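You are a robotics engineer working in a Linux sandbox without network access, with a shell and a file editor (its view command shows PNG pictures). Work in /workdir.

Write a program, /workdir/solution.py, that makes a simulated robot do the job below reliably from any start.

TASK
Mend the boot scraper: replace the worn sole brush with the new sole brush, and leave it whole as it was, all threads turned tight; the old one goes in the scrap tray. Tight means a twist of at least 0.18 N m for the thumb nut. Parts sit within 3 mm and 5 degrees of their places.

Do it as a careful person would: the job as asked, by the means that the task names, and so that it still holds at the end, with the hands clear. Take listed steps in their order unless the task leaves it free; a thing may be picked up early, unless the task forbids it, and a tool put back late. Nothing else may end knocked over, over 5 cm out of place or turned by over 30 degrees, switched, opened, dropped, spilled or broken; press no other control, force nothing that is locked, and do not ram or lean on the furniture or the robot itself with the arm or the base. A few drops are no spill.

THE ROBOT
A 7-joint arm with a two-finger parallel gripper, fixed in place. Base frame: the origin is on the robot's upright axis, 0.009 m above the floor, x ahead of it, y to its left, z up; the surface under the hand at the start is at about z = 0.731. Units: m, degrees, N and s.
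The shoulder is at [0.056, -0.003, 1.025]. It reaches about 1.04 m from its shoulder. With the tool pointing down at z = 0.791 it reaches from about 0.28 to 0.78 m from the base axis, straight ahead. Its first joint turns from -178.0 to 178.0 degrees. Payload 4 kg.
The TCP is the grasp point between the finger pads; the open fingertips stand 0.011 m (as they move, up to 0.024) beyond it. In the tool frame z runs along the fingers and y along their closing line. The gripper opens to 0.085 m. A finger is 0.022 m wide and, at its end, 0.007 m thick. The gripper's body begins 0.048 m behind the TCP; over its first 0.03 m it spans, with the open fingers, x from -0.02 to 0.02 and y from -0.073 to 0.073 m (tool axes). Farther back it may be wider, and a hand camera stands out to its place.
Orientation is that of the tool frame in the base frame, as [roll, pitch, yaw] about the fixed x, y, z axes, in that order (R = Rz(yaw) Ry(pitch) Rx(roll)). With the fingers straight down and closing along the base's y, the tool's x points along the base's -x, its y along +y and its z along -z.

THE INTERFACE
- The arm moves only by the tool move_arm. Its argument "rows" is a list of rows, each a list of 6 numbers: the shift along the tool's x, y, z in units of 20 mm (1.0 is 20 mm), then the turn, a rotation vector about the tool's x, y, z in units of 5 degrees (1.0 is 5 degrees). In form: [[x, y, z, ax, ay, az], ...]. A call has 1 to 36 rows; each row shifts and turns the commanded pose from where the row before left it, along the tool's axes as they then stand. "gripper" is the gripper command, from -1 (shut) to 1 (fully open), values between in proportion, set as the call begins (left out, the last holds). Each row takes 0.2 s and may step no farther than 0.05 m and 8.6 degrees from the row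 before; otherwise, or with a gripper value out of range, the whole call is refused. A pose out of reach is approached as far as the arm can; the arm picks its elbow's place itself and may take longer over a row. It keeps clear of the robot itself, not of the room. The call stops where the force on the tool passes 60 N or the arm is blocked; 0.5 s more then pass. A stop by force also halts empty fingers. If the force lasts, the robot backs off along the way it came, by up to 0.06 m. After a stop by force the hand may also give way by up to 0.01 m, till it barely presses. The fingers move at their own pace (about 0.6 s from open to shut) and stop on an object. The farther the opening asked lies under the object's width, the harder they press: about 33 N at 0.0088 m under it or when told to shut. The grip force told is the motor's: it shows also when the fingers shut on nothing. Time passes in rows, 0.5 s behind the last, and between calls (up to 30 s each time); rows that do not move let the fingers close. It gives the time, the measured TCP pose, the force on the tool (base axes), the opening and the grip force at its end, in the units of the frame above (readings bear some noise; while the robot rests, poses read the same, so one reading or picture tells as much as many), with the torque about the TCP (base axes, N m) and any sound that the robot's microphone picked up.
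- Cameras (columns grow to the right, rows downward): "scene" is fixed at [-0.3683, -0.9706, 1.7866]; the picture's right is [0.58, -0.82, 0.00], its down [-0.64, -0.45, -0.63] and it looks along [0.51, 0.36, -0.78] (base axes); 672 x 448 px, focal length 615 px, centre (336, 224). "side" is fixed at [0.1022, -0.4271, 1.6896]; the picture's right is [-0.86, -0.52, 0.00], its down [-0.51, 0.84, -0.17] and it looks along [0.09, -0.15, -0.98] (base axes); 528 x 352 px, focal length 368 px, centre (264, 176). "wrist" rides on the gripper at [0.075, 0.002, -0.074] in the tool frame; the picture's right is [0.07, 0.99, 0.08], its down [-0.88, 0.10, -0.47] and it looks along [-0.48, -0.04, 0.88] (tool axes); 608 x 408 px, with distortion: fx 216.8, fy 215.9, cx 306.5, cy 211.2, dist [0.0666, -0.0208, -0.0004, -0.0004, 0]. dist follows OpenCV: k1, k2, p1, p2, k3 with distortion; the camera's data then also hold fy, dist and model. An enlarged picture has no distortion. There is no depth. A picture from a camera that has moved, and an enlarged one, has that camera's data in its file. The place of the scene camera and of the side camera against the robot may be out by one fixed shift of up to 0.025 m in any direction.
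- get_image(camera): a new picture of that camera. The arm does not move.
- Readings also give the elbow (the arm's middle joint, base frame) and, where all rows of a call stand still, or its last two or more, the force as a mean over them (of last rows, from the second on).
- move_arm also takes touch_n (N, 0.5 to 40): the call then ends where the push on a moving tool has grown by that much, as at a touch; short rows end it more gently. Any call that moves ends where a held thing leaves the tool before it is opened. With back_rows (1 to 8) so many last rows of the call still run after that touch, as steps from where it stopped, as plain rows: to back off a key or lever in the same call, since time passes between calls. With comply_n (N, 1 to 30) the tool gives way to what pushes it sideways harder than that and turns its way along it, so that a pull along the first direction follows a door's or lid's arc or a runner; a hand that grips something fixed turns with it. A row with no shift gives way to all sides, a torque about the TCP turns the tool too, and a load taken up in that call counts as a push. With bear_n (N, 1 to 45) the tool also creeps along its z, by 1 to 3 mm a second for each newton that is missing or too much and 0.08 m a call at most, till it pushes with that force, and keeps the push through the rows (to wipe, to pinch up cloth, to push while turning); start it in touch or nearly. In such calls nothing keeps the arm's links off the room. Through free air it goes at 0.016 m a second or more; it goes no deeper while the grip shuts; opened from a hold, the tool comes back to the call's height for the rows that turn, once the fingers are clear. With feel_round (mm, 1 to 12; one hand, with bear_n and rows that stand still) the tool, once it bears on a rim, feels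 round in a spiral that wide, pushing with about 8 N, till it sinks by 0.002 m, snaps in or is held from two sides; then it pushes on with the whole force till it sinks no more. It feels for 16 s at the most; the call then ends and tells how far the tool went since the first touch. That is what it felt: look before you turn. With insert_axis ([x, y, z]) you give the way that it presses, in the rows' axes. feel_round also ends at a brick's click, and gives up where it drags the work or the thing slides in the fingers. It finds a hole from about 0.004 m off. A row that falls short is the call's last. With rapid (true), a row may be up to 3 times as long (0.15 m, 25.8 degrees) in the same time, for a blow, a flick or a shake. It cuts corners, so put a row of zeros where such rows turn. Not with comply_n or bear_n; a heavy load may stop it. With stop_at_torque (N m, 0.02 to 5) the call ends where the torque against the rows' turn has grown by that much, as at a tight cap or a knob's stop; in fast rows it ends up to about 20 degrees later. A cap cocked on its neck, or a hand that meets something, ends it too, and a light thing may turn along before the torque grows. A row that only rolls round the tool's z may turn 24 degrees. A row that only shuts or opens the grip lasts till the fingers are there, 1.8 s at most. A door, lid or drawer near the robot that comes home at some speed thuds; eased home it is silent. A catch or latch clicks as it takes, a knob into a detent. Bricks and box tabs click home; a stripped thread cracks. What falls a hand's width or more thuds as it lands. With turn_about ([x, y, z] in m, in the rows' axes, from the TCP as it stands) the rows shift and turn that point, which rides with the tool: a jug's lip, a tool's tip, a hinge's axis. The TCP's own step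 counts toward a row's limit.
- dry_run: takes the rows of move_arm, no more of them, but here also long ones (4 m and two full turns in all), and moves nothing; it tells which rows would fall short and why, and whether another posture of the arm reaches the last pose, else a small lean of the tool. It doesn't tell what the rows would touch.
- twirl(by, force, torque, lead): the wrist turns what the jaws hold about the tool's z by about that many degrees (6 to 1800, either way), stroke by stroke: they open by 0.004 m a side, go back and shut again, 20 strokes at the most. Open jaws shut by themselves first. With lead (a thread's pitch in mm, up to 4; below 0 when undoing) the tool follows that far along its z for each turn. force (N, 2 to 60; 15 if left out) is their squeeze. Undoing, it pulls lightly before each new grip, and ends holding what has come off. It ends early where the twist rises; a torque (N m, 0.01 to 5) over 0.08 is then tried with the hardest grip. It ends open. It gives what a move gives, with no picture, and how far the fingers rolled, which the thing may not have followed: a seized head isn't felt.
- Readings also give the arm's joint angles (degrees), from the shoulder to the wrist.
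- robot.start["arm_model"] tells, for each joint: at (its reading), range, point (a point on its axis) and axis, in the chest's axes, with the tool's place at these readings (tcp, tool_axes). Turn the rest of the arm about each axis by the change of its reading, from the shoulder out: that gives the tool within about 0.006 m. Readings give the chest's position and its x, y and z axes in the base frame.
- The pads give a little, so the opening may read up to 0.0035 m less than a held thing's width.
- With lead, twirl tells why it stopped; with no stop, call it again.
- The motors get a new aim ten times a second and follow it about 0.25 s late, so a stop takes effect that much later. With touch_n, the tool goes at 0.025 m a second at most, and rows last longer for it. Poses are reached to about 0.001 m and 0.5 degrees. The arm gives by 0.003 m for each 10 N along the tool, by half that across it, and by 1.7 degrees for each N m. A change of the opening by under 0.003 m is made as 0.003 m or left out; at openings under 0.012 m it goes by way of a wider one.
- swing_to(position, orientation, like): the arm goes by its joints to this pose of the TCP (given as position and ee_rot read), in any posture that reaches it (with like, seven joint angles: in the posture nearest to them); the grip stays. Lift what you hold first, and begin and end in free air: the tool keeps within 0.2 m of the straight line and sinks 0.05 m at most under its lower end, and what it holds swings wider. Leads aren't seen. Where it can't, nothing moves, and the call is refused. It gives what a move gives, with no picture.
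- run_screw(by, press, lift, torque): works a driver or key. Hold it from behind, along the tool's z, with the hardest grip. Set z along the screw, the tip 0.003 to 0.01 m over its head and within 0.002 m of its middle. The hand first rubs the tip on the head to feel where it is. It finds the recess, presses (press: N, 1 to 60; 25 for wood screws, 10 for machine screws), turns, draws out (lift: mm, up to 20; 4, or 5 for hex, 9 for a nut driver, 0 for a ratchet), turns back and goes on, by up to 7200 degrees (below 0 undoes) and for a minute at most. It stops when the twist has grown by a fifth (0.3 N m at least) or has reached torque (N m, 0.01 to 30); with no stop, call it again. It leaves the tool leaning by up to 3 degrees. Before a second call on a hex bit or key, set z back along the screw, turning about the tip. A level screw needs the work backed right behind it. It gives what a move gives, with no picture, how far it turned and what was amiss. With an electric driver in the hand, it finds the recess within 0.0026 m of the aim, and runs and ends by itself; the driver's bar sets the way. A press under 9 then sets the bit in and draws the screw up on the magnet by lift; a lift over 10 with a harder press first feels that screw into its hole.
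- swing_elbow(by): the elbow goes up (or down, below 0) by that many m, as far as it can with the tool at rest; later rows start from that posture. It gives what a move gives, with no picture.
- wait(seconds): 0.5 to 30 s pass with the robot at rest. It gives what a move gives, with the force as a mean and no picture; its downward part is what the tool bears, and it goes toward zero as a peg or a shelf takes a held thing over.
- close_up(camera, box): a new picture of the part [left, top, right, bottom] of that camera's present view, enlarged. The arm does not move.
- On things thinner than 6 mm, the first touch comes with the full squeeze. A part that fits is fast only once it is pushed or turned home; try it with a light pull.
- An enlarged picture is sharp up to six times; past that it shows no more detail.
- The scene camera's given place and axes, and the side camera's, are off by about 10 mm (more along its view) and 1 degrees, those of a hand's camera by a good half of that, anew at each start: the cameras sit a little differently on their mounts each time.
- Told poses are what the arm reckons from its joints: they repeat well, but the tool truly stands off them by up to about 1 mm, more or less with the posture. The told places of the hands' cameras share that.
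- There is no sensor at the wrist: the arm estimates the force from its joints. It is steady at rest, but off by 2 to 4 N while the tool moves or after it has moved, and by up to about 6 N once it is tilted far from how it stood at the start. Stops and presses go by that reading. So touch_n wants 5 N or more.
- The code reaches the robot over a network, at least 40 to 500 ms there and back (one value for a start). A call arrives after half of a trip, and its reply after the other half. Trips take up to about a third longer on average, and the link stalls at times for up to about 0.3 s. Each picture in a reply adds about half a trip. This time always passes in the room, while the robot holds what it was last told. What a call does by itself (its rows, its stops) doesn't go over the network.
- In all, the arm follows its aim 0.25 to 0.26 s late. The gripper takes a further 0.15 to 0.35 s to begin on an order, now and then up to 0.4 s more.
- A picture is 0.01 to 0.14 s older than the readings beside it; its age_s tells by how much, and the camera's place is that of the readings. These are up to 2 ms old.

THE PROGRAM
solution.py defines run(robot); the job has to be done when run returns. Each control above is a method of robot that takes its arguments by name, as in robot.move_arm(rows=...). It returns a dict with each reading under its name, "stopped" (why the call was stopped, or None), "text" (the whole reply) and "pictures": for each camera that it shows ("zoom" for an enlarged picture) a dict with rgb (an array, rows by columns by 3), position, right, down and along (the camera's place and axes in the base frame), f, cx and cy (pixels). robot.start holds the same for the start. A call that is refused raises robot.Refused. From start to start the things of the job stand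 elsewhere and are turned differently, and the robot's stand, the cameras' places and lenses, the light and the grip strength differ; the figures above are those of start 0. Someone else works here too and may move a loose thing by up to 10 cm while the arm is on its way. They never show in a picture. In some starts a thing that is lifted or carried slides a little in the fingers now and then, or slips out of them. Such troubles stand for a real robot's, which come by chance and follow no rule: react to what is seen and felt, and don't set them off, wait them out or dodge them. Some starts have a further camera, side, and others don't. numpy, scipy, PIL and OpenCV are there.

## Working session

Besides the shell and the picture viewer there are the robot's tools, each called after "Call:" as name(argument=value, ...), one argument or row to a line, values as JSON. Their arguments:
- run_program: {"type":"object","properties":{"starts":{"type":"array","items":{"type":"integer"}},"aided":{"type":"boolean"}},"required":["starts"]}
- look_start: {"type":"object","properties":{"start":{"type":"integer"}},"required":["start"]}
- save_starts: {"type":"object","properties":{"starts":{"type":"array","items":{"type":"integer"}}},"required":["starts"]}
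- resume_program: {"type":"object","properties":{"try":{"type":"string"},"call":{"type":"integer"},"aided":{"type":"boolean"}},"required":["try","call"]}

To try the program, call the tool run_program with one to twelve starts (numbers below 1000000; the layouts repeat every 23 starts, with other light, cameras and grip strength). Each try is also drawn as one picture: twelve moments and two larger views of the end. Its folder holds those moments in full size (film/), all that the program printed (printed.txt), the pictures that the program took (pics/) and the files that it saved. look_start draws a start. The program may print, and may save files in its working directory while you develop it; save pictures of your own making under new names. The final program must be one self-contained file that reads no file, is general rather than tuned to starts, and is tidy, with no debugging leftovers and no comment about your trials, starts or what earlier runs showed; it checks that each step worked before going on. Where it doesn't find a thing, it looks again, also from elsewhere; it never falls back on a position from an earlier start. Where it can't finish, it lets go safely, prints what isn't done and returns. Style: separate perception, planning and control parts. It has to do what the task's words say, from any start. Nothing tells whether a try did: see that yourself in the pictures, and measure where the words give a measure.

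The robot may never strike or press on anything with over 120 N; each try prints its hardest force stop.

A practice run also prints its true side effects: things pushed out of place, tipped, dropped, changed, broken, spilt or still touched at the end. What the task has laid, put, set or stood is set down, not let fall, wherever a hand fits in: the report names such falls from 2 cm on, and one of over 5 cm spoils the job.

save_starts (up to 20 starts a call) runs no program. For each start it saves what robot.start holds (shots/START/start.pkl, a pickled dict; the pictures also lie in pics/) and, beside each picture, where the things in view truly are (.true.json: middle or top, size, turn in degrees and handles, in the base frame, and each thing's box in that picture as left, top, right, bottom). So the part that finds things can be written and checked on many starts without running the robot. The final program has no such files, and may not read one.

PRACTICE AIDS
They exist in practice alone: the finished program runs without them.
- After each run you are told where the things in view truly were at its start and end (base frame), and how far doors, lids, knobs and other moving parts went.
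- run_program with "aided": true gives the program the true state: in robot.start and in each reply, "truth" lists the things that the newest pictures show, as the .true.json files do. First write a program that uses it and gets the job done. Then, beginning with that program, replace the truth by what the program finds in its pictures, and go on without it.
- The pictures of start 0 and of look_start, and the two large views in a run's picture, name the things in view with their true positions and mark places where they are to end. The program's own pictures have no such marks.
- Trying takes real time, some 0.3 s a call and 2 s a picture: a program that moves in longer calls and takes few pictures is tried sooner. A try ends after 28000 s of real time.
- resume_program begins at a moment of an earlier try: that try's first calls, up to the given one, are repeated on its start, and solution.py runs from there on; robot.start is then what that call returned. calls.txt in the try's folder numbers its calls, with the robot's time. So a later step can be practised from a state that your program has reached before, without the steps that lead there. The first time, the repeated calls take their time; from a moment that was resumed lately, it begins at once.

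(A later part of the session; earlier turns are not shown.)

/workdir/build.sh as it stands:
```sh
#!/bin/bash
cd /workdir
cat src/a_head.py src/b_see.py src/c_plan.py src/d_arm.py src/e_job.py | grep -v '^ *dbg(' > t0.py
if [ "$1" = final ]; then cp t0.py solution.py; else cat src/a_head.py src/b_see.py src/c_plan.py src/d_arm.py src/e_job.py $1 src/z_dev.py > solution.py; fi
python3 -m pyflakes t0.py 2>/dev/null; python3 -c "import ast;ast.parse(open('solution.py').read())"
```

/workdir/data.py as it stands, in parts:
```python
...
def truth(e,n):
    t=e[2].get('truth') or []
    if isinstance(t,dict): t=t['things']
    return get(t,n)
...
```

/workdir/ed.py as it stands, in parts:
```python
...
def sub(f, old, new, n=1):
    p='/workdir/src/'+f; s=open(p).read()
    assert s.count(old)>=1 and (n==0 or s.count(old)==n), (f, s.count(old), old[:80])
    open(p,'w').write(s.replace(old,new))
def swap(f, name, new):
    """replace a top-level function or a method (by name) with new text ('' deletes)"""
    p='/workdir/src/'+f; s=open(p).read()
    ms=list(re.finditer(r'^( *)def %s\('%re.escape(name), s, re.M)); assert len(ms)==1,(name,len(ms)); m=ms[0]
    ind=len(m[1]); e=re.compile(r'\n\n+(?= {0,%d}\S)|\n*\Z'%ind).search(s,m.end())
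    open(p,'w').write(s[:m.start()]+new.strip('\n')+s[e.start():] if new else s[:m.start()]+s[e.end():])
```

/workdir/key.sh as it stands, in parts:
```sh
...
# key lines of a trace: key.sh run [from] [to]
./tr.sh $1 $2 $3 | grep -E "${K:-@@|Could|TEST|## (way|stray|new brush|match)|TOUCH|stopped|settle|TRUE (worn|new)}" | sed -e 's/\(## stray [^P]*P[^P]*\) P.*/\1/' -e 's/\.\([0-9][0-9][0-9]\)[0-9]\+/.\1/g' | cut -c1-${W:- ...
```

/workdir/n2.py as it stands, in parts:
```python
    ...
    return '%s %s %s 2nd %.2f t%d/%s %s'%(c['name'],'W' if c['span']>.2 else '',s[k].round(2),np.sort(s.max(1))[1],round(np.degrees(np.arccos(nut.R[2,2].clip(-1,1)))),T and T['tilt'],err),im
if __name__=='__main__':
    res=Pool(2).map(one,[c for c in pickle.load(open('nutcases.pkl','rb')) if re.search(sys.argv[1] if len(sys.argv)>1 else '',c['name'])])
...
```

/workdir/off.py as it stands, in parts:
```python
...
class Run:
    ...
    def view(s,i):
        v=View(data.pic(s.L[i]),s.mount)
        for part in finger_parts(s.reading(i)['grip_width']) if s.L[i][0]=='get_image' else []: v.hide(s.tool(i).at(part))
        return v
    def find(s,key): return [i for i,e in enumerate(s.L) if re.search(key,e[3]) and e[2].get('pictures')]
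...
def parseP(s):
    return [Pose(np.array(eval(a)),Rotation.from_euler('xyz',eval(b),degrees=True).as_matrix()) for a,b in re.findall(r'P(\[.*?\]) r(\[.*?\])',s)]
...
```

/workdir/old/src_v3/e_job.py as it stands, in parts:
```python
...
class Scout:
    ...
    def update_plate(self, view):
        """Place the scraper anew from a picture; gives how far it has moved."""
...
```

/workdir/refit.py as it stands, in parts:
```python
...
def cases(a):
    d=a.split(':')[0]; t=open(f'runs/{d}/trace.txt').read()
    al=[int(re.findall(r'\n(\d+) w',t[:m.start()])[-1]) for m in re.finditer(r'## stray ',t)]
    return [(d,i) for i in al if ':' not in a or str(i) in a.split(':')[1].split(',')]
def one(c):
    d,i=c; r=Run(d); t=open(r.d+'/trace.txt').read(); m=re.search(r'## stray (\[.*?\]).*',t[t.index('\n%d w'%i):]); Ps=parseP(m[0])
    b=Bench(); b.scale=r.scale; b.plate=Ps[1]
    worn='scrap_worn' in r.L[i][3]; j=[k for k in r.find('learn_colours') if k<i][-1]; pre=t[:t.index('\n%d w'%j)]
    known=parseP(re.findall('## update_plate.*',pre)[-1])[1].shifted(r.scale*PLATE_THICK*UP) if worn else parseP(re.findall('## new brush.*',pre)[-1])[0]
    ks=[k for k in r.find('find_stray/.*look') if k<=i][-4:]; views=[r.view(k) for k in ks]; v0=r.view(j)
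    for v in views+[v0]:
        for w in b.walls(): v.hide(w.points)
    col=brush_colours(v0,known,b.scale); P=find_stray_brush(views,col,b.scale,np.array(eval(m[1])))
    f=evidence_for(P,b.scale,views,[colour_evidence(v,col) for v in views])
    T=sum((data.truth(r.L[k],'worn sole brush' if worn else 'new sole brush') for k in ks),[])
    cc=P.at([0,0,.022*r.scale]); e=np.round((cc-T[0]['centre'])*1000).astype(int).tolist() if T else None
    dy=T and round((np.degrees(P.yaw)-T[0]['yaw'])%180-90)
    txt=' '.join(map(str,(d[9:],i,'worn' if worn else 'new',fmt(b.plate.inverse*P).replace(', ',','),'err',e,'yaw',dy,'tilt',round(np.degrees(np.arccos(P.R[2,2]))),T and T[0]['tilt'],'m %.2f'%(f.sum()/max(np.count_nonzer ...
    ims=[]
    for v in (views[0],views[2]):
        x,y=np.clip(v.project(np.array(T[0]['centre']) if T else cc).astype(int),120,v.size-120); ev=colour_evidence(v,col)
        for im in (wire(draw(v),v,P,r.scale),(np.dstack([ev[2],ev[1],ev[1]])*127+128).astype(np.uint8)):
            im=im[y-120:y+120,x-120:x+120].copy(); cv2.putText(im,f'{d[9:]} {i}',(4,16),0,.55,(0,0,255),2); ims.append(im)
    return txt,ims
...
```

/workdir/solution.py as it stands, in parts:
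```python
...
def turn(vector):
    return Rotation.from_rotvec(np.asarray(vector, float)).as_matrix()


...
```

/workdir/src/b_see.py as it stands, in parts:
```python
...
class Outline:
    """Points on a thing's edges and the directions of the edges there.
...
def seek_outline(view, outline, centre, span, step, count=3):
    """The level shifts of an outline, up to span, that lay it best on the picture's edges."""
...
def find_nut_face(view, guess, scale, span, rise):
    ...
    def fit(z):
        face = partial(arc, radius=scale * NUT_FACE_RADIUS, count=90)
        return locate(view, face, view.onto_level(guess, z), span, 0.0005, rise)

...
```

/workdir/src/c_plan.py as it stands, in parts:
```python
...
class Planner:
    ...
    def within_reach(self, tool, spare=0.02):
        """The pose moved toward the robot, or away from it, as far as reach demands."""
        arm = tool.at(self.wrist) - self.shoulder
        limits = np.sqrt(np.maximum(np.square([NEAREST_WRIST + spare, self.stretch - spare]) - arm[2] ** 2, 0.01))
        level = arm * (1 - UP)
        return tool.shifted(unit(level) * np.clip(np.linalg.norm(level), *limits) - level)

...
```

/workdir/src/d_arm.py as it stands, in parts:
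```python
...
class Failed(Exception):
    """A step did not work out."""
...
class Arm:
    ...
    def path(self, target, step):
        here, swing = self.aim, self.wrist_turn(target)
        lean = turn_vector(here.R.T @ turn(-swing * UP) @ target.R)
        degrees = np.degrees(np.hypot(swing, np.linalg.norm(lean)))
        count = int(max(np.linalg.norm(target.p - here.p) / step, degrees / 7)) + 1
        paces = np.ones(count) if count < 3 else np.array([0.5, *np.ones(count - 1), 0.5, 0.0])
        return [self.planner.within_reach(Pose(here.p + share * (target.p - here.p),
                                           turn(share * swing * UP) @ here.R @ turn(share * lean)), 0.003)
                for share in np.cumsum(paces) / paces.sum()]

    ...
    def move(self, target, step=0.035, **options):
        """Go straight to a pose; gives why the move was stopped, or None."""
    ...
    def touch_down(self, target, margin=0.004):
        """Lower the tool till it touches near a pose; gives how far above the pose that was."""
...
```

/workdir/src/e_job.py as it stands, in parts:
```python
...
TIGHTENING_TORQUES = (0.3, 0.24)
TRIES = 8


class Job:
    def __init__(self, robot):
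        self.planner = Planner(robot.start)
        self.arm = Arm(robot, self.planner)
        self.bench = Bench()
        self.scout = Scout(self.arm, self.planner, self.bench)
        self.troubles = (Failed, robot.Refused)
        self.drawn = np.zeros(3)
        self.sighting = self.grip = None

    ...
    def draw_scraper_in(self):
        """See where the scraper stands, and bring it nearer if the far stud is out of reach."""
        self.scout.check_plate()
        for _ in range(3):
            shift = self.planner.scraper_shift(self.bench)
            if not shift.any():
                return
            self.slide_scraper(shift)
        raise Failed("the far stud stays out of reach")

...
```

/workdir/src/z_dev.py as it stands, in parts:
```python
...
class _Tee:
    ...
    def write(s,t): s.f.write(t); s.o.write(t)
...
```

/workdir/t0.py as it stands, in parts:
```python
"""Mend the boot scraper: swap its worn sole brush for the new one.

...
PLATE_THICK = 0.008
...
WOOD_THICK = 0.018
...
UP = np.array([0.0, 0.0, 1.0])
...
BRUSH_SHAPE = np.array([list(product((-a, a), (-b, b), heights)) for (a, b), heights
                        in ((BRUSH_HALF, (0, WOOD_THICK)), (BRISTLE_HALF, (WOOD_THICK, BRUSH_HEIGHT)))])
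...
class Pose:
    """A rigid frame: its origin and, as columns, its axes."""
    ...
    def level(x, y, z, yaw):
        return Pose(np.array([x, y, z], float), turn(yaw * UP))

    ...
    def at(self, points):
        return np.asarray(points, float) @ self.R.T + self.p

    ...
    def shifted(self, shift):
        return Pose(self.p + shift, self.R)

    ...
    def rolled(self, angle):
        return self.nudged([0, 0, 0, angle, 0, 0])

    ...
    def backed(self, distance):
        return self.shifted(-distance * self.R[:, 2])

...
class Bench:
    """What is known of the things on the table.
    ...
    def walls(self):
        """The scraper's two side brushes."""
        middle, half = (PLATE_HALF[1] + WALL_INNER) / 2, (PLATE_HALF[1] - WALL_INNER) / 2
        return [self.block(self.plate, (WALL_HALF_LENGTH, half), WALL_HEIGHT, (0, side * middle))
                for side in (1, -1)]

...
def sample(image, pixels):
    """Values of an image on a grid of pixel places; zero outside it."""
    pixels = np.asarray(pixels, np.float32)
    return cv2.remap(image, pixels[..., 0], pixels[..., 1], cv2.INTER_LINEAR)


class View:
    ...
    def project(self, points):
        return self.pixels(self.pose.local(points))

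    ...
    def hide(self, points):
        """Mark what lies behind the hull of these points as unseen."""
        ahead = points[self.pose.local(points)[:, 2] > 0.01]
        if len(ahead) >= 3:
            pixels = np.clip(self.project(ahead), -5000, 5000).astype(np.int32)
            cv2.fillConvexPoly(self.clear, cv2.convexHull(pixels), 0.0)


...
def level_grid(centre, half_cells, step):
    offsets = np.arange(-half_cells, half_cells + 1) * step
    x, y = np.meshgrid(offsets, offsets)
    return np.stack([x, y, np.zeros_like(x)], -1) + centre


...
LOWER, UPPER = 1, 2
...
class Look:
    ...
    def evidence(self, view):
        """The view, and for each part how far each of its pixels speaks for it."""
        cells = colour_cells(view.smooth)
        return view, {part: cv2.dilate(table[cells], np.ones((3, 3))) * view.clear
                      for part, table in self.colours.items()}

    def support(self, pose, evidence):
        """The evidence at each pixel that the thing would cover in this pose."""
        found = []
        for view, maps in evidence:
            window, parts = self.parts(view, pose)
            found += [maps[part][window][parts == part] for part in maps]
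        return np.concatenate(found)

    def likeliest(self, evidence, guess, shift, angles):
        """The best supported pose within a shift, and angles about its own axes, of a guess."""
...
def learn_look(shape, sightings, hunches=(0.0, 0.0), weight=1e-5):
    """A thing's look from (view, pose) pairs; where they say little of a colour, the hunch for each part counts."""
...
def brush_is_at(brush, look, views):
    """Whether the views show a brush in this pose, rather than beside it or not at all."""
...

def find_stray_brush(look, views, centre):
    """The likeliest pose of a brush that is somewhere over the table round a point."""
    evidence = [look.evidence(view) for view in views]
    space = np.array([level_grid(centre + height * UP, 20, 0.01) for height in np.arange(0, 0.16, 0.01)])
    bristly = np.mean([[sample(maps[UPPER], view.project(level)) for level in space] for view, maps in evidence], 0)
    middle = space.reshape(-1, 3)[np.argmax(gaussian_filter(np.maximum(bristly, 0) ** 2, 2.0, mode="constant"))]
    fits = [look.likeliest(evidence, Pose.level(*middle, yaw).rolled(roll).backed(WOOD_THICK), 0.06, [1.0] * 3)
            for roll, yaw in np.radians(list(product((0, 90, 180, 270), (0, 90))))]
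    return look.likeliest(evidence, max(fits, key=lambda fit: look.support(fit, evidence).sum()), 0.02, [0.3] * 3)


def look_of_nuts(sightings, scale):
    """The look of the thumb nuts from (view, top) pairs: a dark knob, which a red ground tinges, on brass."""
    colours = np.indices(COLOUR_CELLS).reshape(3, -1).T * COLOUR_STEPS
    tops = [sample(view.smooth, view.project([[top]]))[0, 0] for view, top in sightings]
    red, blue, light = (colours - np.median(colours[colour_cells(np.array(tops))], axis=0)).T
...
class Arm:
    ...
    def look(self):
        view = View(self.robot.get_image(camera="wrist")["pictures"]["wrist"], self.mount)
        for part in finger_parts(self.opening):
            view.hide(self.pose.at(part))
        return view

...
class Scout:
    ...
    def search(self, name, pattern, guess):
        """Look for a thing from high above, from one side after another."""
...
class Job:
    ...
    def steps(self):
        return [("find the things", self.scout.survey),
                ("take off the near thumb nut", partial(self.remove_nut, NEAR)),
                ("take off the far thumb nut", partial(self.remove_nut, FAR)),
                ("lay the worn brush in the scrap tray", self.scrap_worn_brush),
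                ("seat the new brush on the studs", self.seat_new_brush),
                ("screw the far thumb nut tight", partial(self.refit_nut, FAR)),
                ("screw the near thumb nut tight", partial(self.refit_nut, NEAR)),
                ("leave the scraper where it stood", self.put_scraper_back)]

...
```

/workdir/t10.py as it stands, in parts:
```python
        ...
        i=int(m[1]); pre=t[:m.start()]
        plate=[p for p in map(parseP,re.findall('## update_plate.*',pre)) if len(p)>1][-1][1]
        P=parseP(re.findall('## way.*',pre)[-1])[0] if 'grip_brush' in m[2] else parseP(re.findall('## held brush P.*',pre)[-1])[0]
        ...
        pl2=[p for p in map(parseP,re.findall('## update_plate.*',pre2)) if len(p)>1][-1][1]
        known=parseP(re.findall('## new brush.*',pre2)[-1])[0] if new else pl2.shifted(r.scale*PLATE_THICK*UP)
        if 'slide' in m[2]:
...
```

```bash
cd /workdir && grep -c "## stray \[" runs/*/trace.txt | grep -v ":0" | tr '\n' ' '; echo; grep -h -o "learn_[a-z]*" runs/*/trace.txt | sort | uniq -c; cat data.py | head -40; sed -n 50,175p src/b_see.py
```

```text
runs/018_start10/trace.txt:3 runs/018_start12/trace.txt:1 runs/018_start13/trace.txt:2 runs/018_start14/trace.txt:1 runs/018_start16/trace.txt:5 runs/018_start22/trace.txt:5 runs/021_start0/trace.txt:2 runs/021_start1/trace.txt:7 runs/021_start11/trace.txt:3 runs/021_start16/trace.txt:6 runs/021_start2/trace.txt:2 runs/021_start22/trace.txt:3 runs/021_start3/trace.txt:2 runs/021_start4/trace.txt:6 runs/021_start5/trace.txt:3 runs/021_start6/trace.txt:2 runs/021_start8/trace.txt:2 runs/021_start9/trace.txt:5 runs/023_start1162/trace.txt:1 runs/023_start1170/trace.txt:1 runs/023_start1171/trace.txt:2 runs/023_start1172/trace.txt:2 runs/026_start4/trace.txt:3 runs/026_start5/trace.txt:3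 runs/027_start4/trace.txt:1 runs/029_start1/trace.txt:14 runs/029_start10/trace.txt:2 runs/029_start13/trace.txt:3 runs/029_start14/trace.txt:3 runs/029_start16/trace.txt:3 runs/029_start18/trace.txt:2 runs/029_start20/trace.txt:1 runs/029_start3/trace.txt:2 runs/029_start6/trace.txt:2 runs/029_start9/trace.txt:3 
    110 learn_brush
    228 learn_colours
import pickle, json, glob, numpy as np
def starts(): return sorted(int(p.split('/')[-1]) for p in glob.glob('shots/*'))
def load(s):
    st=pickle.load(open(f'shots/{s}/start.pkl','rb'))
    T=sum((json.load(open(f))['things'] for f in sorted(glob.glob(f'shots/{s}/pics/*.true.json'))),[])
    return st,T
def get(T,n): return [t for t in T if t['name']==n and 'centre' in t]
import cv2
def log(d):
    L=pickle.load(open(d+'/log.pkl','rb'))
    for n,kw,r,w in L:
        for p in (r.get('pictures') or {}).values():
            if p['rgb'].ndim<3: p['rgb']=cv2.imdecode(p['rgb'],1)
    return L
def pic(e): return list(e[2]['pictures'].values())[0]
def truth(e,n):
    t=e[2].get('truth') or []
    if isinstance(t,dict): t=t['things']
    return get(t,n)
def bench(s):
    import t0
    st,T=load(s); pl=t0.Planner(st); b=t0.Bench()
    T=T+[dict(t,centre=t["top"],foot_top_z=[t["top"][2]-.004]) for t in T if "top" in t]
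    def P(n):
        t=get(T,n)[0]; return pl.outward(t0.Pose.level(*t['centre'][:2],t['foot_top_z'][0],np.radians(t['yaw']+90)))
    b.plate=P('boot scraper'); b.tray=P('scrap tray'); b.new_brush=P('new sole brush'); b.scale=get(T,'boot scraper')[0]['size'][1]/.26
    return st,T,pl,b
    def rays(self, pixels):
        lens = np.array([[self.focal[0], 0, self.centre[0]], [0, self.focal[1], self.centre[1]], [0, 0, 1]])
        flat = cv2.undistortPoints(np.array(pixels, float).reshape(-1, 1, 2), lens, self.dist)[:, 0]
        return np.column_stack([flat, np.ones(len(flat))]) @ self.pose.R.T

    def shows(self, points, margin=0.0):
        pixels = self.project(points)
        return np.all((pixels >= margin) & (pixels <= self.size - 1 - margin), axis=-1)

    def onto_level(self, points, z):
        """Where the sight lines through these points meet the level z."""
        rays = points - self.pose.p
        return self.pose.p + rays * ((z - self.pose.p[2]) / rays[..., 2:])

    def pixel_size(self, point):
        return float(self.pose.local(point)[2] / self.focal[0])

    def hide(self, points):
        """Mark what lies behind the hull of these points as unseen."""
        ahead = points[self.pose.local(points)[:, 2] > 0.01]
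        if len(ahead) >= 3:
            pixels = np.clip(self.project(ahead), -5000, 5000).astype(np.int32)
            cv2.fillConvexPoly(self.clear, cv2.convexHull(pixels), 0.0)


# ---------------------------------------------------------------------------
# Perception: finding things roughly, by colour
# ---------------------------------------------------------------------------

BURNT_OUT = 249
BURNT_TINT = (-0.15, 0.06)  # a pixel whose red is burnt out is warmer than it reads


def chroma(rgb):
    logs = np.log(rgb + 4)
    return np.stack([logs[..., 0] - logs[..., 1], logs[..., 2] - logs[..., 1]], -1)


def neutral_tint(view):
    """The colour cast of a picture, read from its pale parts or, if those are burnt out, from the fingers."""
    light = view.smooth.min(2)
    pale, fingers = light >= np.percentile(light, 70), view.clear == 0
    burnt = np.median(view.smooth[pale].max(1)) > BURNT_OUT
    return np.median(chroma(view.smooth)[fingers if burnt and fingers.any() else pale], axis=0)


def colour_maps(view, tint):
    """For each kind of surface, how much each pixel looks like it (-1 to 1)."""
    cast = np.where(view.smooth[..., :1] > BURNT_OUT, BURNT_TINT, tint)
    red, blue = np.moveaxis(chroma(view.smooth) - cast, -1, 0)
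    light = view.smooth.max(2) / np.percentile(view.smooth.max(2), 80)
    warm = ramp(red, 0.04, 0.14) * ramp(red, 0.58, 0.45)
    likeness = {
        "green": ramp(red, -0.09, -0.2) * ramp(blue, 0.16, 0.06) * ramp(light, 0.98, 0.85),
        "red": ramp(red, 0.4, 0.55) * ramp(blue, -0.7, -0.5),
        "wood": warm * ramp(blue, -0.12, -0.24),
        "bristle": warm * ramp(blue, -0.4, -0.62),
    }
    known = view.clear * ramp(light, 0.1, 0.22)
    return {kind: ((2 * like - 1) * known).astype(np.float32) for kind, like in likeness.items()}


def level_grid(centre, half_cells, step):
    offsets = np.arange(-half_cells, half_cells + 1) * step
    x, y = np.meshgrid(offsets, offsets)
    return np.stack([x, y, np.zeros_like(x)], -1) + centre


def within(x, y, half, grow=0.0):
    return ramp(np.minimum(half[0] - abs(x), half[1] - abs(y)) + grow, -0.002, 0.002)


def around(x, y, half, width):
    return within(x, y, half, width) - within(x, y, half)


def plate_pattern(x, y):
    """Layers of (kind of surface, height, area, weight), as for the others below."""
    corners = within(x, y, PLATE_HALF) * (abs(x) > WALL_HALF_LENGTH + 0.008) * (abs(y) > 0.03)
    return [("green", PLATE_THICK, corners, 0.6),
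            ("green", PLATE_THICK, around(x, y, PLATE_HALF, 0.03), -0.4)]


def tray_pattern(x, y):
    return [("red", TRAY_HEIGHT, within(x, y, TRAY_HALF), 0.55),
            ("red", TRAY_HEIGHT, around(x, y, TRAY_HALF, 0.028), -0.45)]


def new_brush_pattern(x, y):
    bristles = within(x, y, BRISTLE_HALF)
    ends = within(x, y, BRUSH_HALF) * (abs(x) > BRISTLE_HALF[0])
    beyond = around(x, y, BRUSH_HALF, 0.018) * (abs(x) > BRISTLE_HALF[0] + 0.015)
    return [("bristle", BRUSH_HEIGHT, bristles, 0.4), ("wood", WOOD_THICK, ends, 0.3),
            ("wood", WOOD_THICK / 2, beyond, -0.3)]


def match_pattern(view, maps, pattern, scale, centre, span, yaws, step):
    """The level pose within span of centre at which a pattern fits best, and its score."""
    margin = int(0.2 / step)
    grid = level_grid(centre, int(span / step) + margin, step)
    stamp = level_grid(np.zeros(3), margin, step) / scale
    flat, best = {}, (-np.inf, None)
    for yaw in yaws:
        own = stamp @ turn(yaw * UP)
        score = 0.0
        for kind, height, area, weight in pattern(own[..., 0], own[..., 1]):
            if (kind, height) not in flat:
                flat[kind, height] = sample(maps[kind], view.project(grid + scale * height * UP))
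            kernel = (area * weight / area.sum()).astype(np.float32)
            score = score + cv2.matchTemplate(flat[kind, height], kernel, cv2.TM_CCORR)
        row, column = np.unravel_index(np.argmax(score), score.shape)
        if score[row, column] > best[0]:
            best = (float(score[row, column]), Pose.level(*grid[row + margin, column + margin], yaw))
    return best[1], best[0]


def find_by_colour(view, tint, pattern, scale, centre, span):
    """Search for a pattern in any turn; the score (1 at best) allows for its hidden parts."""
    maps = colour_maps(view, tint)
    pose, _ = match_pattern(view, maps, pattern, scale, centre, span,
                            np.radians(np.arange(0, 180, 6)), 0.006)
    pose, score = match_pattern(view, maps, pattern, scale, pose.p, 0.012,
                                pose.yaw + np.radians(np.arange(-5, 6)), 0.002)
    own, shown = level_grid(np.zeros(3), 50, 0.004), 0.0
    for _, height, area, weight in pattern(own[..., 0], own[..., 1]):
        clear = sample(view.clear, view.project(pose.at(scale * (own + height * UP))))
```

```bash
cd /workdir && cat > b1.py <<'EOF'
# offline regression of the stray brush search
from off import *; import sys, pickle, t0
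from multiprocessing import Pool
def cases(d):
    t=open(f'runs/{d}/trace.txt').read()
    return [(d,int(re.findall(r'\n(\d+) w',t[:m.start()])[-1])) for m in re.finditer(r'## stray \[',t)]
def load(c):
    d,i=c; r=Run(d); t=open(r.d+'/trace.txt').read(); m=re.search(r'## stray (\[.*?\]).*',t[t.index('\n%d w'%i):]); Ps=parseP(m[0])
    b=Bench(); b.scale=r.scale; b.plate=Ps[1]; b.tray=Ps[2]; b.new_brush=Ps[3]
    ks=[k for k in r.find('(find_stray|find_brush)/.*look') if k<=i][-4:]
    worn='scrap_worn' in r.L[ks[-1]][3]; j=[k for k in r.find('learn_colours|learn_brush') if k<i][-1]; pre=t[:t.index('\n%d w'%j)]
    known=parseP(re.findall('## update_plate.*',pre)[-1])[1].shifted(r.scale*PLATE_THICK*UP) if worn else parseP(re.findall('## new brush.*',pre)[-1])[0]
    views=[r.view(k) for k in ks]; v0=r.view(j)
    for v in views+[v0]:
        for w in b.walls(): v.hide(w.points)
    T=sum((data.truth(r.L[k],'worn sole brush' if worn else 'new sole brush') for k in ks),[])
    return dict(r=r,b=b,views=views,v0=v0,known=known,worn=worn,T=T,centre=np.array(eval(m[1])))
def one(c):
    try: C=load(c)
    except Exception as e: return f'{c} skip {e!r}'
    b,T=C['b'],C['T']; look=learn_look(b.scale*BRUSH_SHAPE,[(C['v0'],C['known'])])
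    P=find_stray_brush(look,C['views'],C['centre']); ok=brush_is_at(P,look,C['views'])
    f=look.support(P,[look.evidence(v) for v in C['views']])
    cc=P.at([0,0,.022*b.scale]); e=np.round((cc-T[0]['centre'])*1000).astype(int).tolist() if T else None
    return ' '.join(map(str,(c[0].replace('start',''),c[1],'worn' if C['worn'] else 'new','OK' if ok else 'NO',e,'tilt',round(np.degrees(np.arccos(P.R[2,2]))),T and T[0]['tilt'],'m%.2f'%(f.sum()/max(np.count_nonzero(f),len(f)/2,1)))))
if __name__=='__main__':
    ds=sys.argv[2:] or [p.split('/')[1] for p in sorted(glob.glob('runs/02[1-9]*/trace.txt')) if '## stray [' in open(p).read()]
    cs=sum((cases(d)[:4 if d=='029_start1' else 9] for d in ds),[])
    open(sys.argv[1],'w').write('\n'.join(Pool(2).map(one,cs,1))+'\n')
EOF
./build.sh; time timeout 570 python3 b1.py /tmp/b_old.txt; cat /tmp/b_old.txt
```

```text
021_0 103 worn OK [1, -1, -2] tilt 1 0 m0.88
021_0 154 new OK [1, -1, -1] tilt 0 0 m0.96
021_1 105 worn OK [-1, 0, 0] tilt 96 95 m0.79
021_1 131 worn OK [0, -1, -2] tilt 4 0 m0.84
021_1 148 worn OK [0, -1, -2] tilt 1 0 m0.85
021_1 167 worn OK [0, 0, -2] tilt 5 0 m0.84
021_1 186 worn OK [0, 0, -1] tilt 3 0 m0.86
021_1 205 worn OK [1, -1, -1] tilt 3 0 m0.86
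021_1 256 new OK [0, 0, -2] tilt 3 0 m0.96
021_11 106 worn OK [0, 1, 4] tilt 2 0 m0.89
021_11 176 new OK [-1, 1, 1] tilt 95 94 m0.87
021_11 200 new OK [0, 1, 1] tilt 0 0 m0.93
021_16 106 worn OK [0, 0, 0] tilt 2 0 m0.84
021_16 160 new OK [1, -2, -1] tilt 1 0 m0.91
021_16 176 new OK [1, -1, -1] tilt 1 0 m0.96
021_16 192 new OK [1, -2, -1] tilt 1 0 m0.96
021_16 208 new OK [1, -2, -2] tilt 1 0 m0.96
021_16 224 new OK [1, -2, -1] tilt 0 0 m0.95
021_2 103 worn OK [1, 0, 0] tilt 2 0 m0.89
021_2 159 new OK [0, 0, 0] tilt 1 0 m0.93
021_22 102 worn OK [0, 1, 0] tilt 0 0 m0.89
021_22 126 worn OK [0, 1, 0] tilt 0 0 m0.88
021_22 199 new OK [-1, 2, 3] tilt 1 0 m0.95
021_3 106 worn OK [-1, 2, 2] tilt 3 0 m0.86
021_3 230 new OK [0, 1, 1] tilt 0 0 m0.95
021_4 103 worn OK [1, 1, 2] tilt 178 180 m0.91
021_4 128 worn OK [1, 1, 0] tilt 96 94 m0.78
021_4 152 worn OK [0, 1, 1] tilt 2 0 m0.89
021_4 169 worn OK [0, 0, 1] tilt 3 0 m0.88
021_4 203 worn OK [0, 1, 2] tilt 1 0 m0.88
021_4 239 worn OK [1, 1, 1] tilt 1 0 m0.89
021_5 104 worn OK [-1, 0, 1] tilt 1 0 m0.90
021_5 162 new OK [-2, 1, 1] tilt 0 0 m0.96
021_5 184 new OK [-2, 0, 1] tilt 0 0 m0.95
021_6 102 worn OK [0, 0, 1] tilt 0 0 m0.84
021_6 153 new OK [1, 1, 0] tilt 1 0 m0.96
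021_8 104 worn OK [0, 0, -2] tilt 5 6 m0.87
021_8 158 new OK [0, 1, 0] tilt 7 8 m0.94
021_9 104 worn OK [-2, 1, 1] tilt 4 0 m0.85
021_9 144 worn OK [-2, -1, -2] tilt 4 0 m0.81
021_9 180 worn OK [-2, -1, -2] tilt 1 0 m0.80
021_9 216 worn OK [-1, -2, -2] tilt 3 0 m0.82
021_9 252 worn OK [-1, -1, -4] tilt 6 0 m0.64
023_1162 145 new OK None tilt 2 [] m0.97
023_1170 149 new OK None tilt 1 [] m0.97
023_1171 152 new OK None tilt 1 [] m0.97
023_1171 173 new OK None tilt 0 [] m0.96
023_1172 133 new OK None tilt 1 [] m0.97
023_1172 154 new OK None tilt 3 [] m0.97
026_4 129 new OK [1, 1, -2] tilt 1 0 m0.95
026_4 146 new OK [1, 0, -2] tilt 0 0 m0.94
026_4 169 new OK [1, 0, -3] tilt 2 0 m0.95
026_5 130 new OK [-2, 0, 1] tilt 0 0 m0.95
026_5 186 new OK [-1, 0, 2] tilt 1 0 m0.95
026_5 232 new OK [-1, 0, 0] tilt 1 0 m0.96
027_4 101 worn OK [1, 1, -2] tilt 1 0 m0.88
029_1 105 worn NO [-174, 125, 85] tilt 57 180 m0.14
029_1 113 worn NO [133, -322, 3] tilt 108 180 m0.23
029_1 128 worn NO [-85, 45, -11] tilt 167 180 m0.45
029_1 136 worn NO [101, -296, 39] tilt 92 180 m0.19
029_10 106 worn OK [-1, 2, 1] tilt 4 0 m0.83
029_10 161 new OK [-1, 1, -1] tilt 1 0 m0.95
029_13 105 worn OK [0, -1, 0] tilt 2 0 m0.85
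029_13 158 new OK [-1, 0, 0] tilt 3 0 m0.96
029_13 175 new OK [0, 1, -1] tilt 1 0 m0.97
029_14 120 worn OK [-1, 0, 2] tilt 1 0 m0.78
029_14 177 new OK [1, 3, 1] tilt 100 94 m0.46
029_14 201 new OK [0, 0, -3] tilt 3 0 m0.71
029_16 104 worn OK [0, 0, 0] tilt 93 94 m0.78
029_16 127 worn OK [1, 0, -1] tilt 94 94 m0.73
029_16 154 worn OK [-1, 0, -2] tilt 1 0 m0.85
029_18 118 worn OK [1, 0, 0] tilt 0 0 m0.87
029_18 171 new OK [2, 0, 1] tilt 0 0 m0.94
029_20 129 new OK [-1, 0, 0] tilt 1 0 m0.96
029_3 102 worn OK [0, 0, -1] tilt 0 0 m0.85
029_3 153 new OK [0, 1, 0] tilt 0 0 m0.94
029_6 102 worn OK [-1, 1, 1] tilt 1 0 m0.84
029_6 158 new OK [0, 0, 2] tilt 1 0 m0.95
029_9 105 worn OK [-1, 0, -2] tilt 6 8 m0.84
029_9 160 new OK [-2, 0, 1] tilt 96 94 m0.89
029_9 184 new OK [-2, 1, 1] tilt 3 0 m0.94
real	5m19.128s
user	10m27.943s
sys	0m2.551s
```

```bash
cd /workdir && cat ed.py && python3 - <<'EOF'
from ed import *
swap('b_see.py','find_stray_brush','''def find_stray_brush(look, views, centre):
    """The likeliest pose of a brush that is somewhere over the table round a point.

    The search sets out from the bristles and, since they are hidden when the brush lies on them, from the wood.
    """
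    evidence = [look.evidence(view) for view in views]
    space = np.array([level_grid(centre + height * UP, 20, 0.01) for height in np.arange(0, 0.16, 0.01)])
    fits = []
    for part, rolls, shift in ((UPPER, (0, 90, 180, 270), 0.06), (LOWER, (180,), 0.1)):
        like = np.mean([[sample(maps[part], view.project(level)) for level in space] for view, maps in evidence], 0)
        middle = space.reshape(-1, 3)[np.argmax(gaussian_filter(np.maximum(like, 0) ** 2, 2.0, mode="constant"))]
        fits += [look.likeliest(evidence, Pose.level(*middle, yaw).rolled(roll).backed(WOOD_THICK), shift, [1.0] * 3)
                 for roll, yaw in np.radians(list(product(rolls, (0, 90))))]
    return look.likeliest(evidence, max(fits, key=lambda fit: look.support(fit, evidence).sum()), 0.02, [0.3] * 3)
''')
EOF
./build.sh; grep -n -A18 "^def find_stray_brush" t0.py | tail -8; time timeout 570 python3 b1.py /tmp/b_new.txt 029_start1 021_start4; cat /tmp/b_new.txt
```

```text
import re
def sub(f, old, new, n=1):
    p='/workdir/src/'+f; s=open(p).read()
    assert s.count(old)>=1 and (n==0 or s.count(old)==n), (f, s.count(old), old[:80])
    open(p,'w').write(s.replace(old,new))
def swap(f, name, new):
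    """replace a top-level function or a method (by name) with new text ('' deletes)"""
    p='/workdir/src/'+f; s=open(p).read()
    ms=list(re.finditer(r'^( *)def %s\('%re.escape(name), s, re.M)); assert len(ms)==1,(name,len(ms)); m=ms[0]
    ind=len(m[1]); e=re.compile(r'\n\n+(?= {0,%d}\S)|\n*\Z'%ind).search(s,m.end())
    open(p,'w').write(s[:m.start()]+new.strip('\n')+s[e.start():] if new else s[:m.start()]+s[e.end():])
869-        fits += [look.likeliest(evidence, Pose.level(*middle, yaw).rolled(roll).backed(WOOD_THICK), shift, [1.0] * 3)
870-                 for roll, yaw in np.radians(list(product(rolls, (0, 90))))]
871-    return look.likeliest(evidence, max(fits, key=lambda fit: look.support(fit, evidence).sum()), 0.02, [0.3] * 3)
872-
873-
874-def look_of_nuts(sightings, scale):
875-    """The look of the thumb nuts from (view, top) pairs: a dark knob, which a red ground tinges, on brass."""
876-    colours = np.indices(COLOUR_CELLS).reshape(3, -1).T * COLOUR_STEPS
029_1 105 worn OK [0, 0, 1] tilt 174 180 m0.91
029_1 113 worn OK [-1, 0, 1] tilt 172 180 m0.91
029_1 128 worn OK [-1, 1, 0] tilt 176 180 m0.92
029_1 136 worn OK [-1, 0, 1] tilt 175 180 m0.91
021_4 103 worn OK [1, 1, 2] tilt 178 180 m0.91
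021_4 128 worn OK [1, 1, 0] tilt 96 94 m0.78
021_4 152 worn OK [0, 1, 1] tilt 2 0 m0.89
021_4 169 worn OK [0, 0, 1] tilt 3 0 m0.88
021_4 203 worn OK [0, 1, 2] tilt 1 0 m0.88
021_4 239 worn OK [1, 1, 1] tilt 1 0 m0.89
real	0m44.890s
user	1m26.337s
sys	0m0.487s
```

```bash
cd /workdir && time timeout 575 python3 b1.py /tmp/b_new.txt; diff /tmp/b_old.txt /tmp/b_new.txt
```

```text
57,60c57,60
< 029_1 105 worn NO [-174, 125, 85] tilt 57 180 m0.14
< 029_1 113 worn NO [133, -322, 3] tilt 108 180 m0.23
< 029_1 128 worn NO [-85, 45, -11] tilt 167 180 m0.45
< 029_1 136 worn NO [101, -296, 39] tilt 92 180 m0.19
---
> 029_1 105 worn OK [0, 0, 1] tilt 174 180 m0.91
> 029_1 113 worn OK [-1, 0, 1] tilt 172 180 m0.91
> 029_1 128 worn OK [-1, 1, 0] tilt 176 180 m0.92
> 029_1 136 worn OK [-1, 0, 1] tilt 175 180 m0.91
real	6m5.753s
user	12m3.261s
sys	0m2.579s
```

```bash
cd /workdir && sed -n 175,312p src/b_see.py; awk 'length>120{print FILENAME": "FNR": "length}' t0.py; python3 - <<'EOF'
import ast,re,collections
s=open('/workdir/t0.py').read(); t=ast.parse(s)
words=collections.Counter(re.findall(r'[A-Za-z_]\w*',re.sub(r'"""[\s\S]*?"""|#.*','',s)))
names=set()
for n in ast.walk(t):
    if isinstance(n,(ast.FunctionDef,ast.ClassDef)): names.add(n.name)
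    elif isinstance(n,ast.Name) and isinstance(n.ctx,ast.Store): names.add(n.id)
    elif isinstance(n,ast.Attribute) and isinstance(n.ctx,ast.Store): names.add(n.attr)
    elif isinstance(n,ast.alias): names.add(n.asname or n.name)
    elif isinstance(n,ast.arg): names.add(n.arg)
print('once:',[n for n in names if words[n]<2])
for f in ast.walk(t):
    if isinstance(f,ast.FunctionDef):
        st={n.id for n in ast.walk(f) if isinstance(n,ast.Name) and isinstance(n.ctx,ast.Store)}|{a.arg for a in f.args.args}
        ld={n.id for n in ast.walk(f) if isinstance(n,ast.Name) and isinstance(n.ctx,ast.Load)}
        u=st-ld-{'_','self'}
        if u: print(f.name,u)
import builtins
ld={n.id for n in ast.walk(t) if isinstance(n,ast.Name) and isinstance(n.ctx,ast.Load)}
print('undefined:',ld-names-set(dir(builtins)))
EOF
```

```text
        clear = sample(view.clear, view.project(pose.at(scale * (own + height * UP))))
        shown += abs(weight) * np.average(clear, weights=area)
    return pose, score / max(shown, 0.8)


# ---------------------------------------------------------------------------
# Perception: placing things finely, by their edges
# ---------------------------------------------------------------------------


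@dataclass(frozen=True)
class Outline:
    """Points on a thing's edges and the directions of the edges there.

    Seen from above the edges run anticlockwise. brighter is 1 where the outside
    is brighter than the inside, -1 where it is darker and 0 where it may be either.
    """
    points: np.ndarray
    along: np.ndarray
    brighter: np.ndarray

    def __add__(self, other):
        return Outline(np.vstack([self.points, other.points]), np.vstack([self.along, other.along]),
                       np.concatenate([self.brighter, other.brighter]))

    def placed(self, pose, scale=1.0):
        return Outline(pose.at(self.points * scale), self.along @ pose.R.T, self.brighter)


def arc(centre, radius, count=72, middle=0.0, half=np.pi, brighter=0):
    angles = middle + half * ((2 * np.arange(count) + 1) / count - 1)
    outward = np.stack([np.cos(angles), np.sin(angles), np.zeros(count)], -1)
    return Outline(centre + radius * outward, np.cross(UP, outward), np.full(count, brighter))


def line(start, end, count, brighter=0):
    start, end = np.asarray(start, float), np.asarray(end, float)
    shares = (np.arange(count)[:, None] + 0.5) / count
    return Outline(start + shares * (end - start), np.tile(unit(end - start), (count, 1)),
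                   np.full(count, brighter))


def nearest_edges(view, outline, reach):
    """Search across an outline (in camera axes) for edges, up to reach pixels away."""
    pixels = view.pixels(outline.points)
    along = unit(view.pixels(outline.points + 1e-4 * outline.along) - pixels)
    normals = np.stack([-along[:, 1], along[:, 0]], -1)
    offsets = np.arange(-int(2 * reach) - 3, int(2 * reach) + 4) / 2
    grid = pixels[:, None] + offsets[None, :, None] * normals[:, None]
    profile = sum(sample(view.smooth, grid + side * along[:, None]) for side in (-1.2, 0, 1.2)) / 3
    rise = profile[:, 4:] - profile[:, :-4]
    level = (profile[:, 4:] + profile[:, :-4]).mean(-1) / 2
    brighter = outline.brighter[:, None]
    strength = np.where(brighter, np.maximum(brighter * rise[..., 0], 0), np.sqrt((rise ** 2).mean(-1)))
    before, peak, after = strength[:, :-2], strength[:, 1:-1], strength[:, 2:]
    offsets = offsets[3:-3]
    contrast = peak / (level[:, 1:-1] + 30)
    merit = np.sqrt(contrast) * np.exp(-0.7 * (offsets / reach) ** 2)
    merit *= (peak >= before) & (peak > after) & (contrast > 0.03)
    pick = np.arange(len(pixels)), merit.argmax(1)
    bend = np.minimum(before[pick] - 2 * peak[pick] + after[pick], -1e-6)
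    offset = offsets[pick[1]] + np.clip(0.25 * (before[pick] - after[pick]) / bend, -0.5, 0.5)
    seen = sample(view.clear, grid).min(1) > 0.99
    return pixels + offset[:, None] * normals, normals, seen & (merit[pick] > 0), seen


def fit_edges(views, model, guess, leeway, reaches):
    """Fit numbers so that model(numbers), an outline in camera axes per view, lies on edges.

    leeway says how far each number may plausibly be from its guess. Gives the
    numbers and, per view, which points lie on an edge and which could be seen.
    """
    guess, leeway = np.asarray(guess, float), np.asarray(leeway, float)
    steps = np.zeros(len(guess))

    def misses(steps, edges):
        outlines = model(guess + steps * leeway)
        return [((view.pixels(outline.points) - places) * normals).sum(1)
                for view, outline, (places, normals, _, _) in zip(views, outlines, edges)]

    def residuals(steps, edges, spread):
        miss = np.concatenate([m[edge[2]] for m, edge in zip(misses(steps, edges), edges)])
        return np.concatenate([np.sign(miss) * np.sqrt(np.log1p((miss / spread) ** 2)), steps])

    for reach in reaches:
        edges = [nearest_edges(view, outline, reach)
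                 for view, outline in zip(views, model(guess + steps * leeway))]
        steps = least_squares(residuals, steps, args=(edges, reach / 4), max_nfev=15).x
    on_edge = [edge[2] & (abs(miss) < reach / 2) for miss, edge in zip(misses(steps, edges), edges)]
    return guess + steps * leeway, on_edge, [edge[3] for edge in edges]


def seek_outline(view, outline, centre, span, step, count=3):
    """The level shifts of an outline, up to span, that lay it best on the picture's edges."""
    points = view.onto_level(outline.points, centre[2])
    along = unit(view.onto_level(outline.points + 1e-4 * outline.along, centre[2]) - points)
    cells = np.round((points - centre)[:, :2] / step).astype(int)
    margin, half = int(abs(cells).max()) + 3, int(span / step)
    pixels = view.project(level_grid(centre, half + margin, step))
    blur = max(0.3, 0.5 * step / view.pixel_size(centre))
    flat = np.log(sample(cv2.GaussianBlur(view.smooth, (0, 0), blur), pixels) + 20)
    flat = cv2.GaussianBlur(flat, (0, 0), 0.7)
    seen = cv2.erode(sample(view.clear, pixels), np.ones((9, 9))) > 0.99
    gy, gx = np.gradient(flat, axis=(0, 1))
    field = np.stack([(gx * gx - gy * gy).mean(-1), (2 * gx * gy).mean(-1)], -1)
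    field *= (seen / (np.linalg.norm(field, axis=-1) + 0.025 ** 2))[..., None]
    kernel = np.zeros((2 * margin + 1, 2 * margin + 1, 2), np.float32)
    doubled = np.stack([along[:, 1] ** 2 - along[:, 0] ** 2, -2 * along[:, 0] * along[:, 1]], -1)
    np.add.at(kernel, (cells[:, 1] + margin, cells[:, 0] + margin), doubled)
    score = cv2.matchTemplate(field.astype(np.float32), cv2.GaussianBlur(kernel, (0, 0), 0.8), cv2.TM_CCORR)
    shifts = []
    for _ in range(count):
        row, column = np.unravel_index(np.argmax(score), score.shape)
        shifts.append(np.array([column - half, row - half, 0.0]) * step)
        cv2.circle(score, (int(column), int(row)), 4, -1e9, -1)
    return shifts


def locate(view, shape, guess, span, step, rise=1e-5):
    """Where shape(point), an outline, lies near a guess, and the share of it found there.

    rise is how far the height may be off; the thing's seeming size then settles it.
    """
    camera = view.pose.inverse
    reach = max(3.0, 2.5 * step / view.pixel_size(guess))
    finest = max(2.0, 0.0004 / view.pixel_size(guess))
    best = (guess, 0.0)
    for shift in seek_outline(view, shape(guess), guess, span, step):
        point, on_edge, seen = fit_edges([view], lambda p: [shape(p).placed(camera)], guess + shift,
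                                         [0.02, 0.02, rise], [reach, (reach + finest) / 2, finest])
        share = on_edge[0].sum() / max(seen[0].sum(), 0.7 * len(seen[0]))
        if share > best[1]:
            best = (point, float(share))
    return best


# ---------------------------------------------------------------------------
# Perception: the things of this job
once: ['__mul__', '__add__']
undefined: set()
```

```bash
cd /workdir && grep -n "arc(" t0.py | cut -c1-150; grep -n "touch_down(" t0.py | cut -c1-130; grep -n "brighter=" t0.py | cut -c1-140; grep -n "seek_outline(\|creep(" t0.py | cut -c1-130; grep -n -B3 "^# ------" t0.py | grep -A1 -B2 -n "^[0-9]*-[^#]" | head -60
```

```text
528:def arc(centre, radius, count=72, middle=0.0, half=np.pi, brighter=0):
702:    shape = arc(np.zeros(3), STUD_TIP_RADIUS, 48) + arc(shoulder, STUD_RADIUS, 48)
711:    point, share = locate(view, lambda p: arc(p, scale * BORE_RADIUS, 48, brighter=1), guess, span, 0.0004, 0.004)
898:    beside = [np.roll(like, shift, (1, 2)) for shift in arc(np.zeros(3), 9.5, 12).points[:, :2].astype(int)]
1368:        rim = lens.project(arc(point, radius, 12).points)
1311:    def touch_down(self, target, margin=0.004):
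1729:            arm.touch_down(way.goal * way.grip)
1760:        arm.touch_down(goal)
1853:        arm.touch_down(goal * self.grip)
1910:        self.arm.touch_down(bench.seat * self.grip)
528:def arc(centre, radius, count=72, middle=0.0, half=np.pi, brighter=0):
534:def line(start, end, count, brighter=0):
650:            edge = line(start + height * UP, end + height * UP, count, brighter=1)
711:    point, share = locate(view, lambda p: arc(p, scale * BORE_RADIUS, 48, brighter=1), guess, span, 0.0004, 0.004)
591:def seek_outline(view, outline, centre, span, step, count=3):
626:    for shift in seek_outline(view, shape(guess), guess, span, step):
1280:    def creep(self, target, short=0.001):
1676:        self.arm.creep(tool, short=0.006)
1742:        arm.creep(Pose(top + NUT_GRIP_ABOVE * UP, tool.R))
1:14-from scipy.optimize import differential_evolution, least_squares
2:15-from scipy.spatial.transform import Rotation
3-16-
--
5-18-# Geometry
6-19:# ---------------------------------------------------------------------------
7:--
8:323-        wood = self.tray.local(self.brush_blocks(brush)[0].points)
9:324-        return bool(np.all(abs(wood) < self.scale * np.array([*TRAY_HALF, TRAY_HEIGHT + WOOD_THICK / 2])))
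10-325-
--
12-327-# Perception: pictures
13-328:# ---------------------------------------------------------------------------
14:--
15:396-            cv2.fillConvexPoly(self.clear, cv2.convexHull(pixels), 0.0)
16-397-
--
19-400-# Perception: finding things roughly, by colour
20-401:# ---------------------------------------------------------------------------
21:--
22:501-    return pose, score / max(shown, 0.8)
23-502-
--
26-505-# Perception: placing things finely, by their edges
27-506:# ---------------------------------------------------------------------------
28:--
29:632-    return best
30-633-
--
33-636-# Perception: the things of this job
34-637:# ---------------------------------------------------------------------------
35:--
36:766-            np.linalg.norm(misses(numbers), axis=1))
37-767-
--
40-770-# Perception: a brush or a nut that lies any way up
41-771:# ---------------------------------------------------------------------------
42:--
43:908-        contrast[np.linalg.norm((space - middle.p)[..., :2], axis=-1) < 0.03] = 0
44:909-    return max(fits, key=lambda fit: fit[0])
45-910-
--
47-912-# Planning
48-913:# ---------------------------------------------------------------------------
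49:--
50:1185-                    in product(np.radians(np.arange(-30, 31, 10)), np.arange(0.01, 0.2, 0.004))), key=cost)
51-1186-
--
54-1189-# Control
55-1190:# ---------------------------------------------------------------------------
56:--
57-1374-
--
61-1378-# The job: looking about
62-1379:# ---------------------------------------------------------------------------
63:--
64:1617-        return view and find_stud_tip(view, guess, self.bench.scale)
65-1618-
```

```bash
cd /workdir && python3 - <<'EOF'
from ed import *
swap('b_see.py','arc','''def circle(centre, radius, count, brighter=0):
    angles = np.pi * ((2 * np.arange(count) + 1) / count - 1)
    outward = np.stack([np.cos(angles), np.sin(angles), np.zeros(count)], -1)
    return Outline(centre + radius * outward, np.cross(UP, outward), np.full(count, brighter))
''')
import re
for f in ('b_see.py','d_arm.py'):
    p='/workdir/src/'+f; s=open(p).read(); s=re.sub(r'\barc\(', 'circle(', s).replace('partial(arc,','partial(circle,'); open(p,'w').write(s)
sub('b_see.py','''brighter is 1 where the outside
    is brighter than the inside, -1 where it is darker and 0 where it may be either.''','''brighter is 1 where the outside
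    is brighter than the inside, and 0 where it may as well be darker.''')
sub('b_see.py','''def seek_outline(view, outline, centre, span, step, count=3):
    """The level shifts of''','''def seek_outline(view, outline, centre, span, step):
    """The three level shifts of''')
sub('b_see.py','''    for _ in range(count):
        row, column''','''    for _ in range(3):
        row, column''')
sub('d_arm.py','''        return [self.planner.within_reach(Pose(here.p + share * (target.p - here.p),
                                           turn(share * swing * UP) @ here.R @ turn(share * lean)), 0.003)
                for share in np.cumsum(paces) / paces.sum()]''','''        poses = [Pose(here.p + share * (target.p - here.p), turn(share * swing * UP) @ here.R @ turn(share * lean))
                 for share in np.cumsum(paces) / paces.sum()]
        return [self.planner.within_reach(pose, 0.003) for pose in poses]''')
swap('d_arm.py','touch_down','''    def touch_down(self, target):
        """Lower the tool till it touches near a pose, slowly over the last stretch."""
        stopped = None
        if self.aim.p[2] > target.p[2] + 0.008:
            stopped = self.move(target.shifted(0.004 * UP), step=0.004, touch_n=7)
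        if not (stopped or self.move(target.shifted(-0.008 * UP), step=0.001, touch_n=6)):
            raise Failed("no touch was felt")
''')
sub('e_job.py','self.troubles = (Failed, robot.Refused)','self.troubles = (Failed, robot.Refused, *FIT_ERRORS)')
sub('e_job.py','TRIES = 8\n','TRIES = 8\nFIT_ERRORS = (ValueError, cv2.error)  # what a fit raises when a picture gives it nothing to go by\n')
for f in ('b_see.py','c_plan.py'):
    p='/workdir/src/'+f; s=open(p).read(); open(p,'w').write('\n\n'+s.lstrip('\n'))
p='/workdir/src/d_arm.py'; s=open(p).read(); open(p,'w').write(s.rstrip('\n')+'\n')
EOF
./build.sh final; awk 'length>120{print FILENAME": "FNR": "length}' solution.py; grep -n "dbg\|open(\|pickle\|truth\|start [0-9]\|TEST" solution.py; grep -n "#" solution.py | grep -v -- "-----"; python3 - <<'EOF'
import re
s=open('/workdir/solution.py').read()
print(len(s.splitlines()), [len(m[1]) for m in re.finditer(r'(\n+)# -{20,}\n# \w',s)], '\n\n\n\n' in s, bool(re.search(r' +\n',s)))
EOF
python3 -c "import solution"; rm -rf old/src_v6; cp -r src old/src_v6
```

```text
18:# Geometry
21:# Shapes at scale 1; the scale of the set at hand is measured. In a thing's own
22:# frame x runs along its length, y across it and z up from its foot.
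61:# Corners of the lower and of the upper part. A nut's frame lies in the middle of its knob.
328:# Perception: pictures
401:# Perception: finding things roughly, by colour
405:BURNT_TINT = (-0.15, 0.06)  # a pixel whose red is burnt out is warmer than it reads
506:# Perception: placing things finely, by their edges
637:# Perception: the things of this job
771:# Perception: a brush or a nut that lies any way up
914:# Planning
1191:# Control
1377:# The job: looking about
1419:    # The whole bench
1486:    # The scraper and the tray
1519:    # The brushes
1560:    # The thumb nuts
1620:# The job: its steps
1626:FIT_ERRORS = (ValueError, cv2.error)  # what a fit raises when a picture gives it nothing to go by
1678:    # The scraper
1711:    # The thumb nuts
1810:    # The brushes
1937 [2, 3, 3, 3, 3, 3, 3, 3, 3, 3] False False
```

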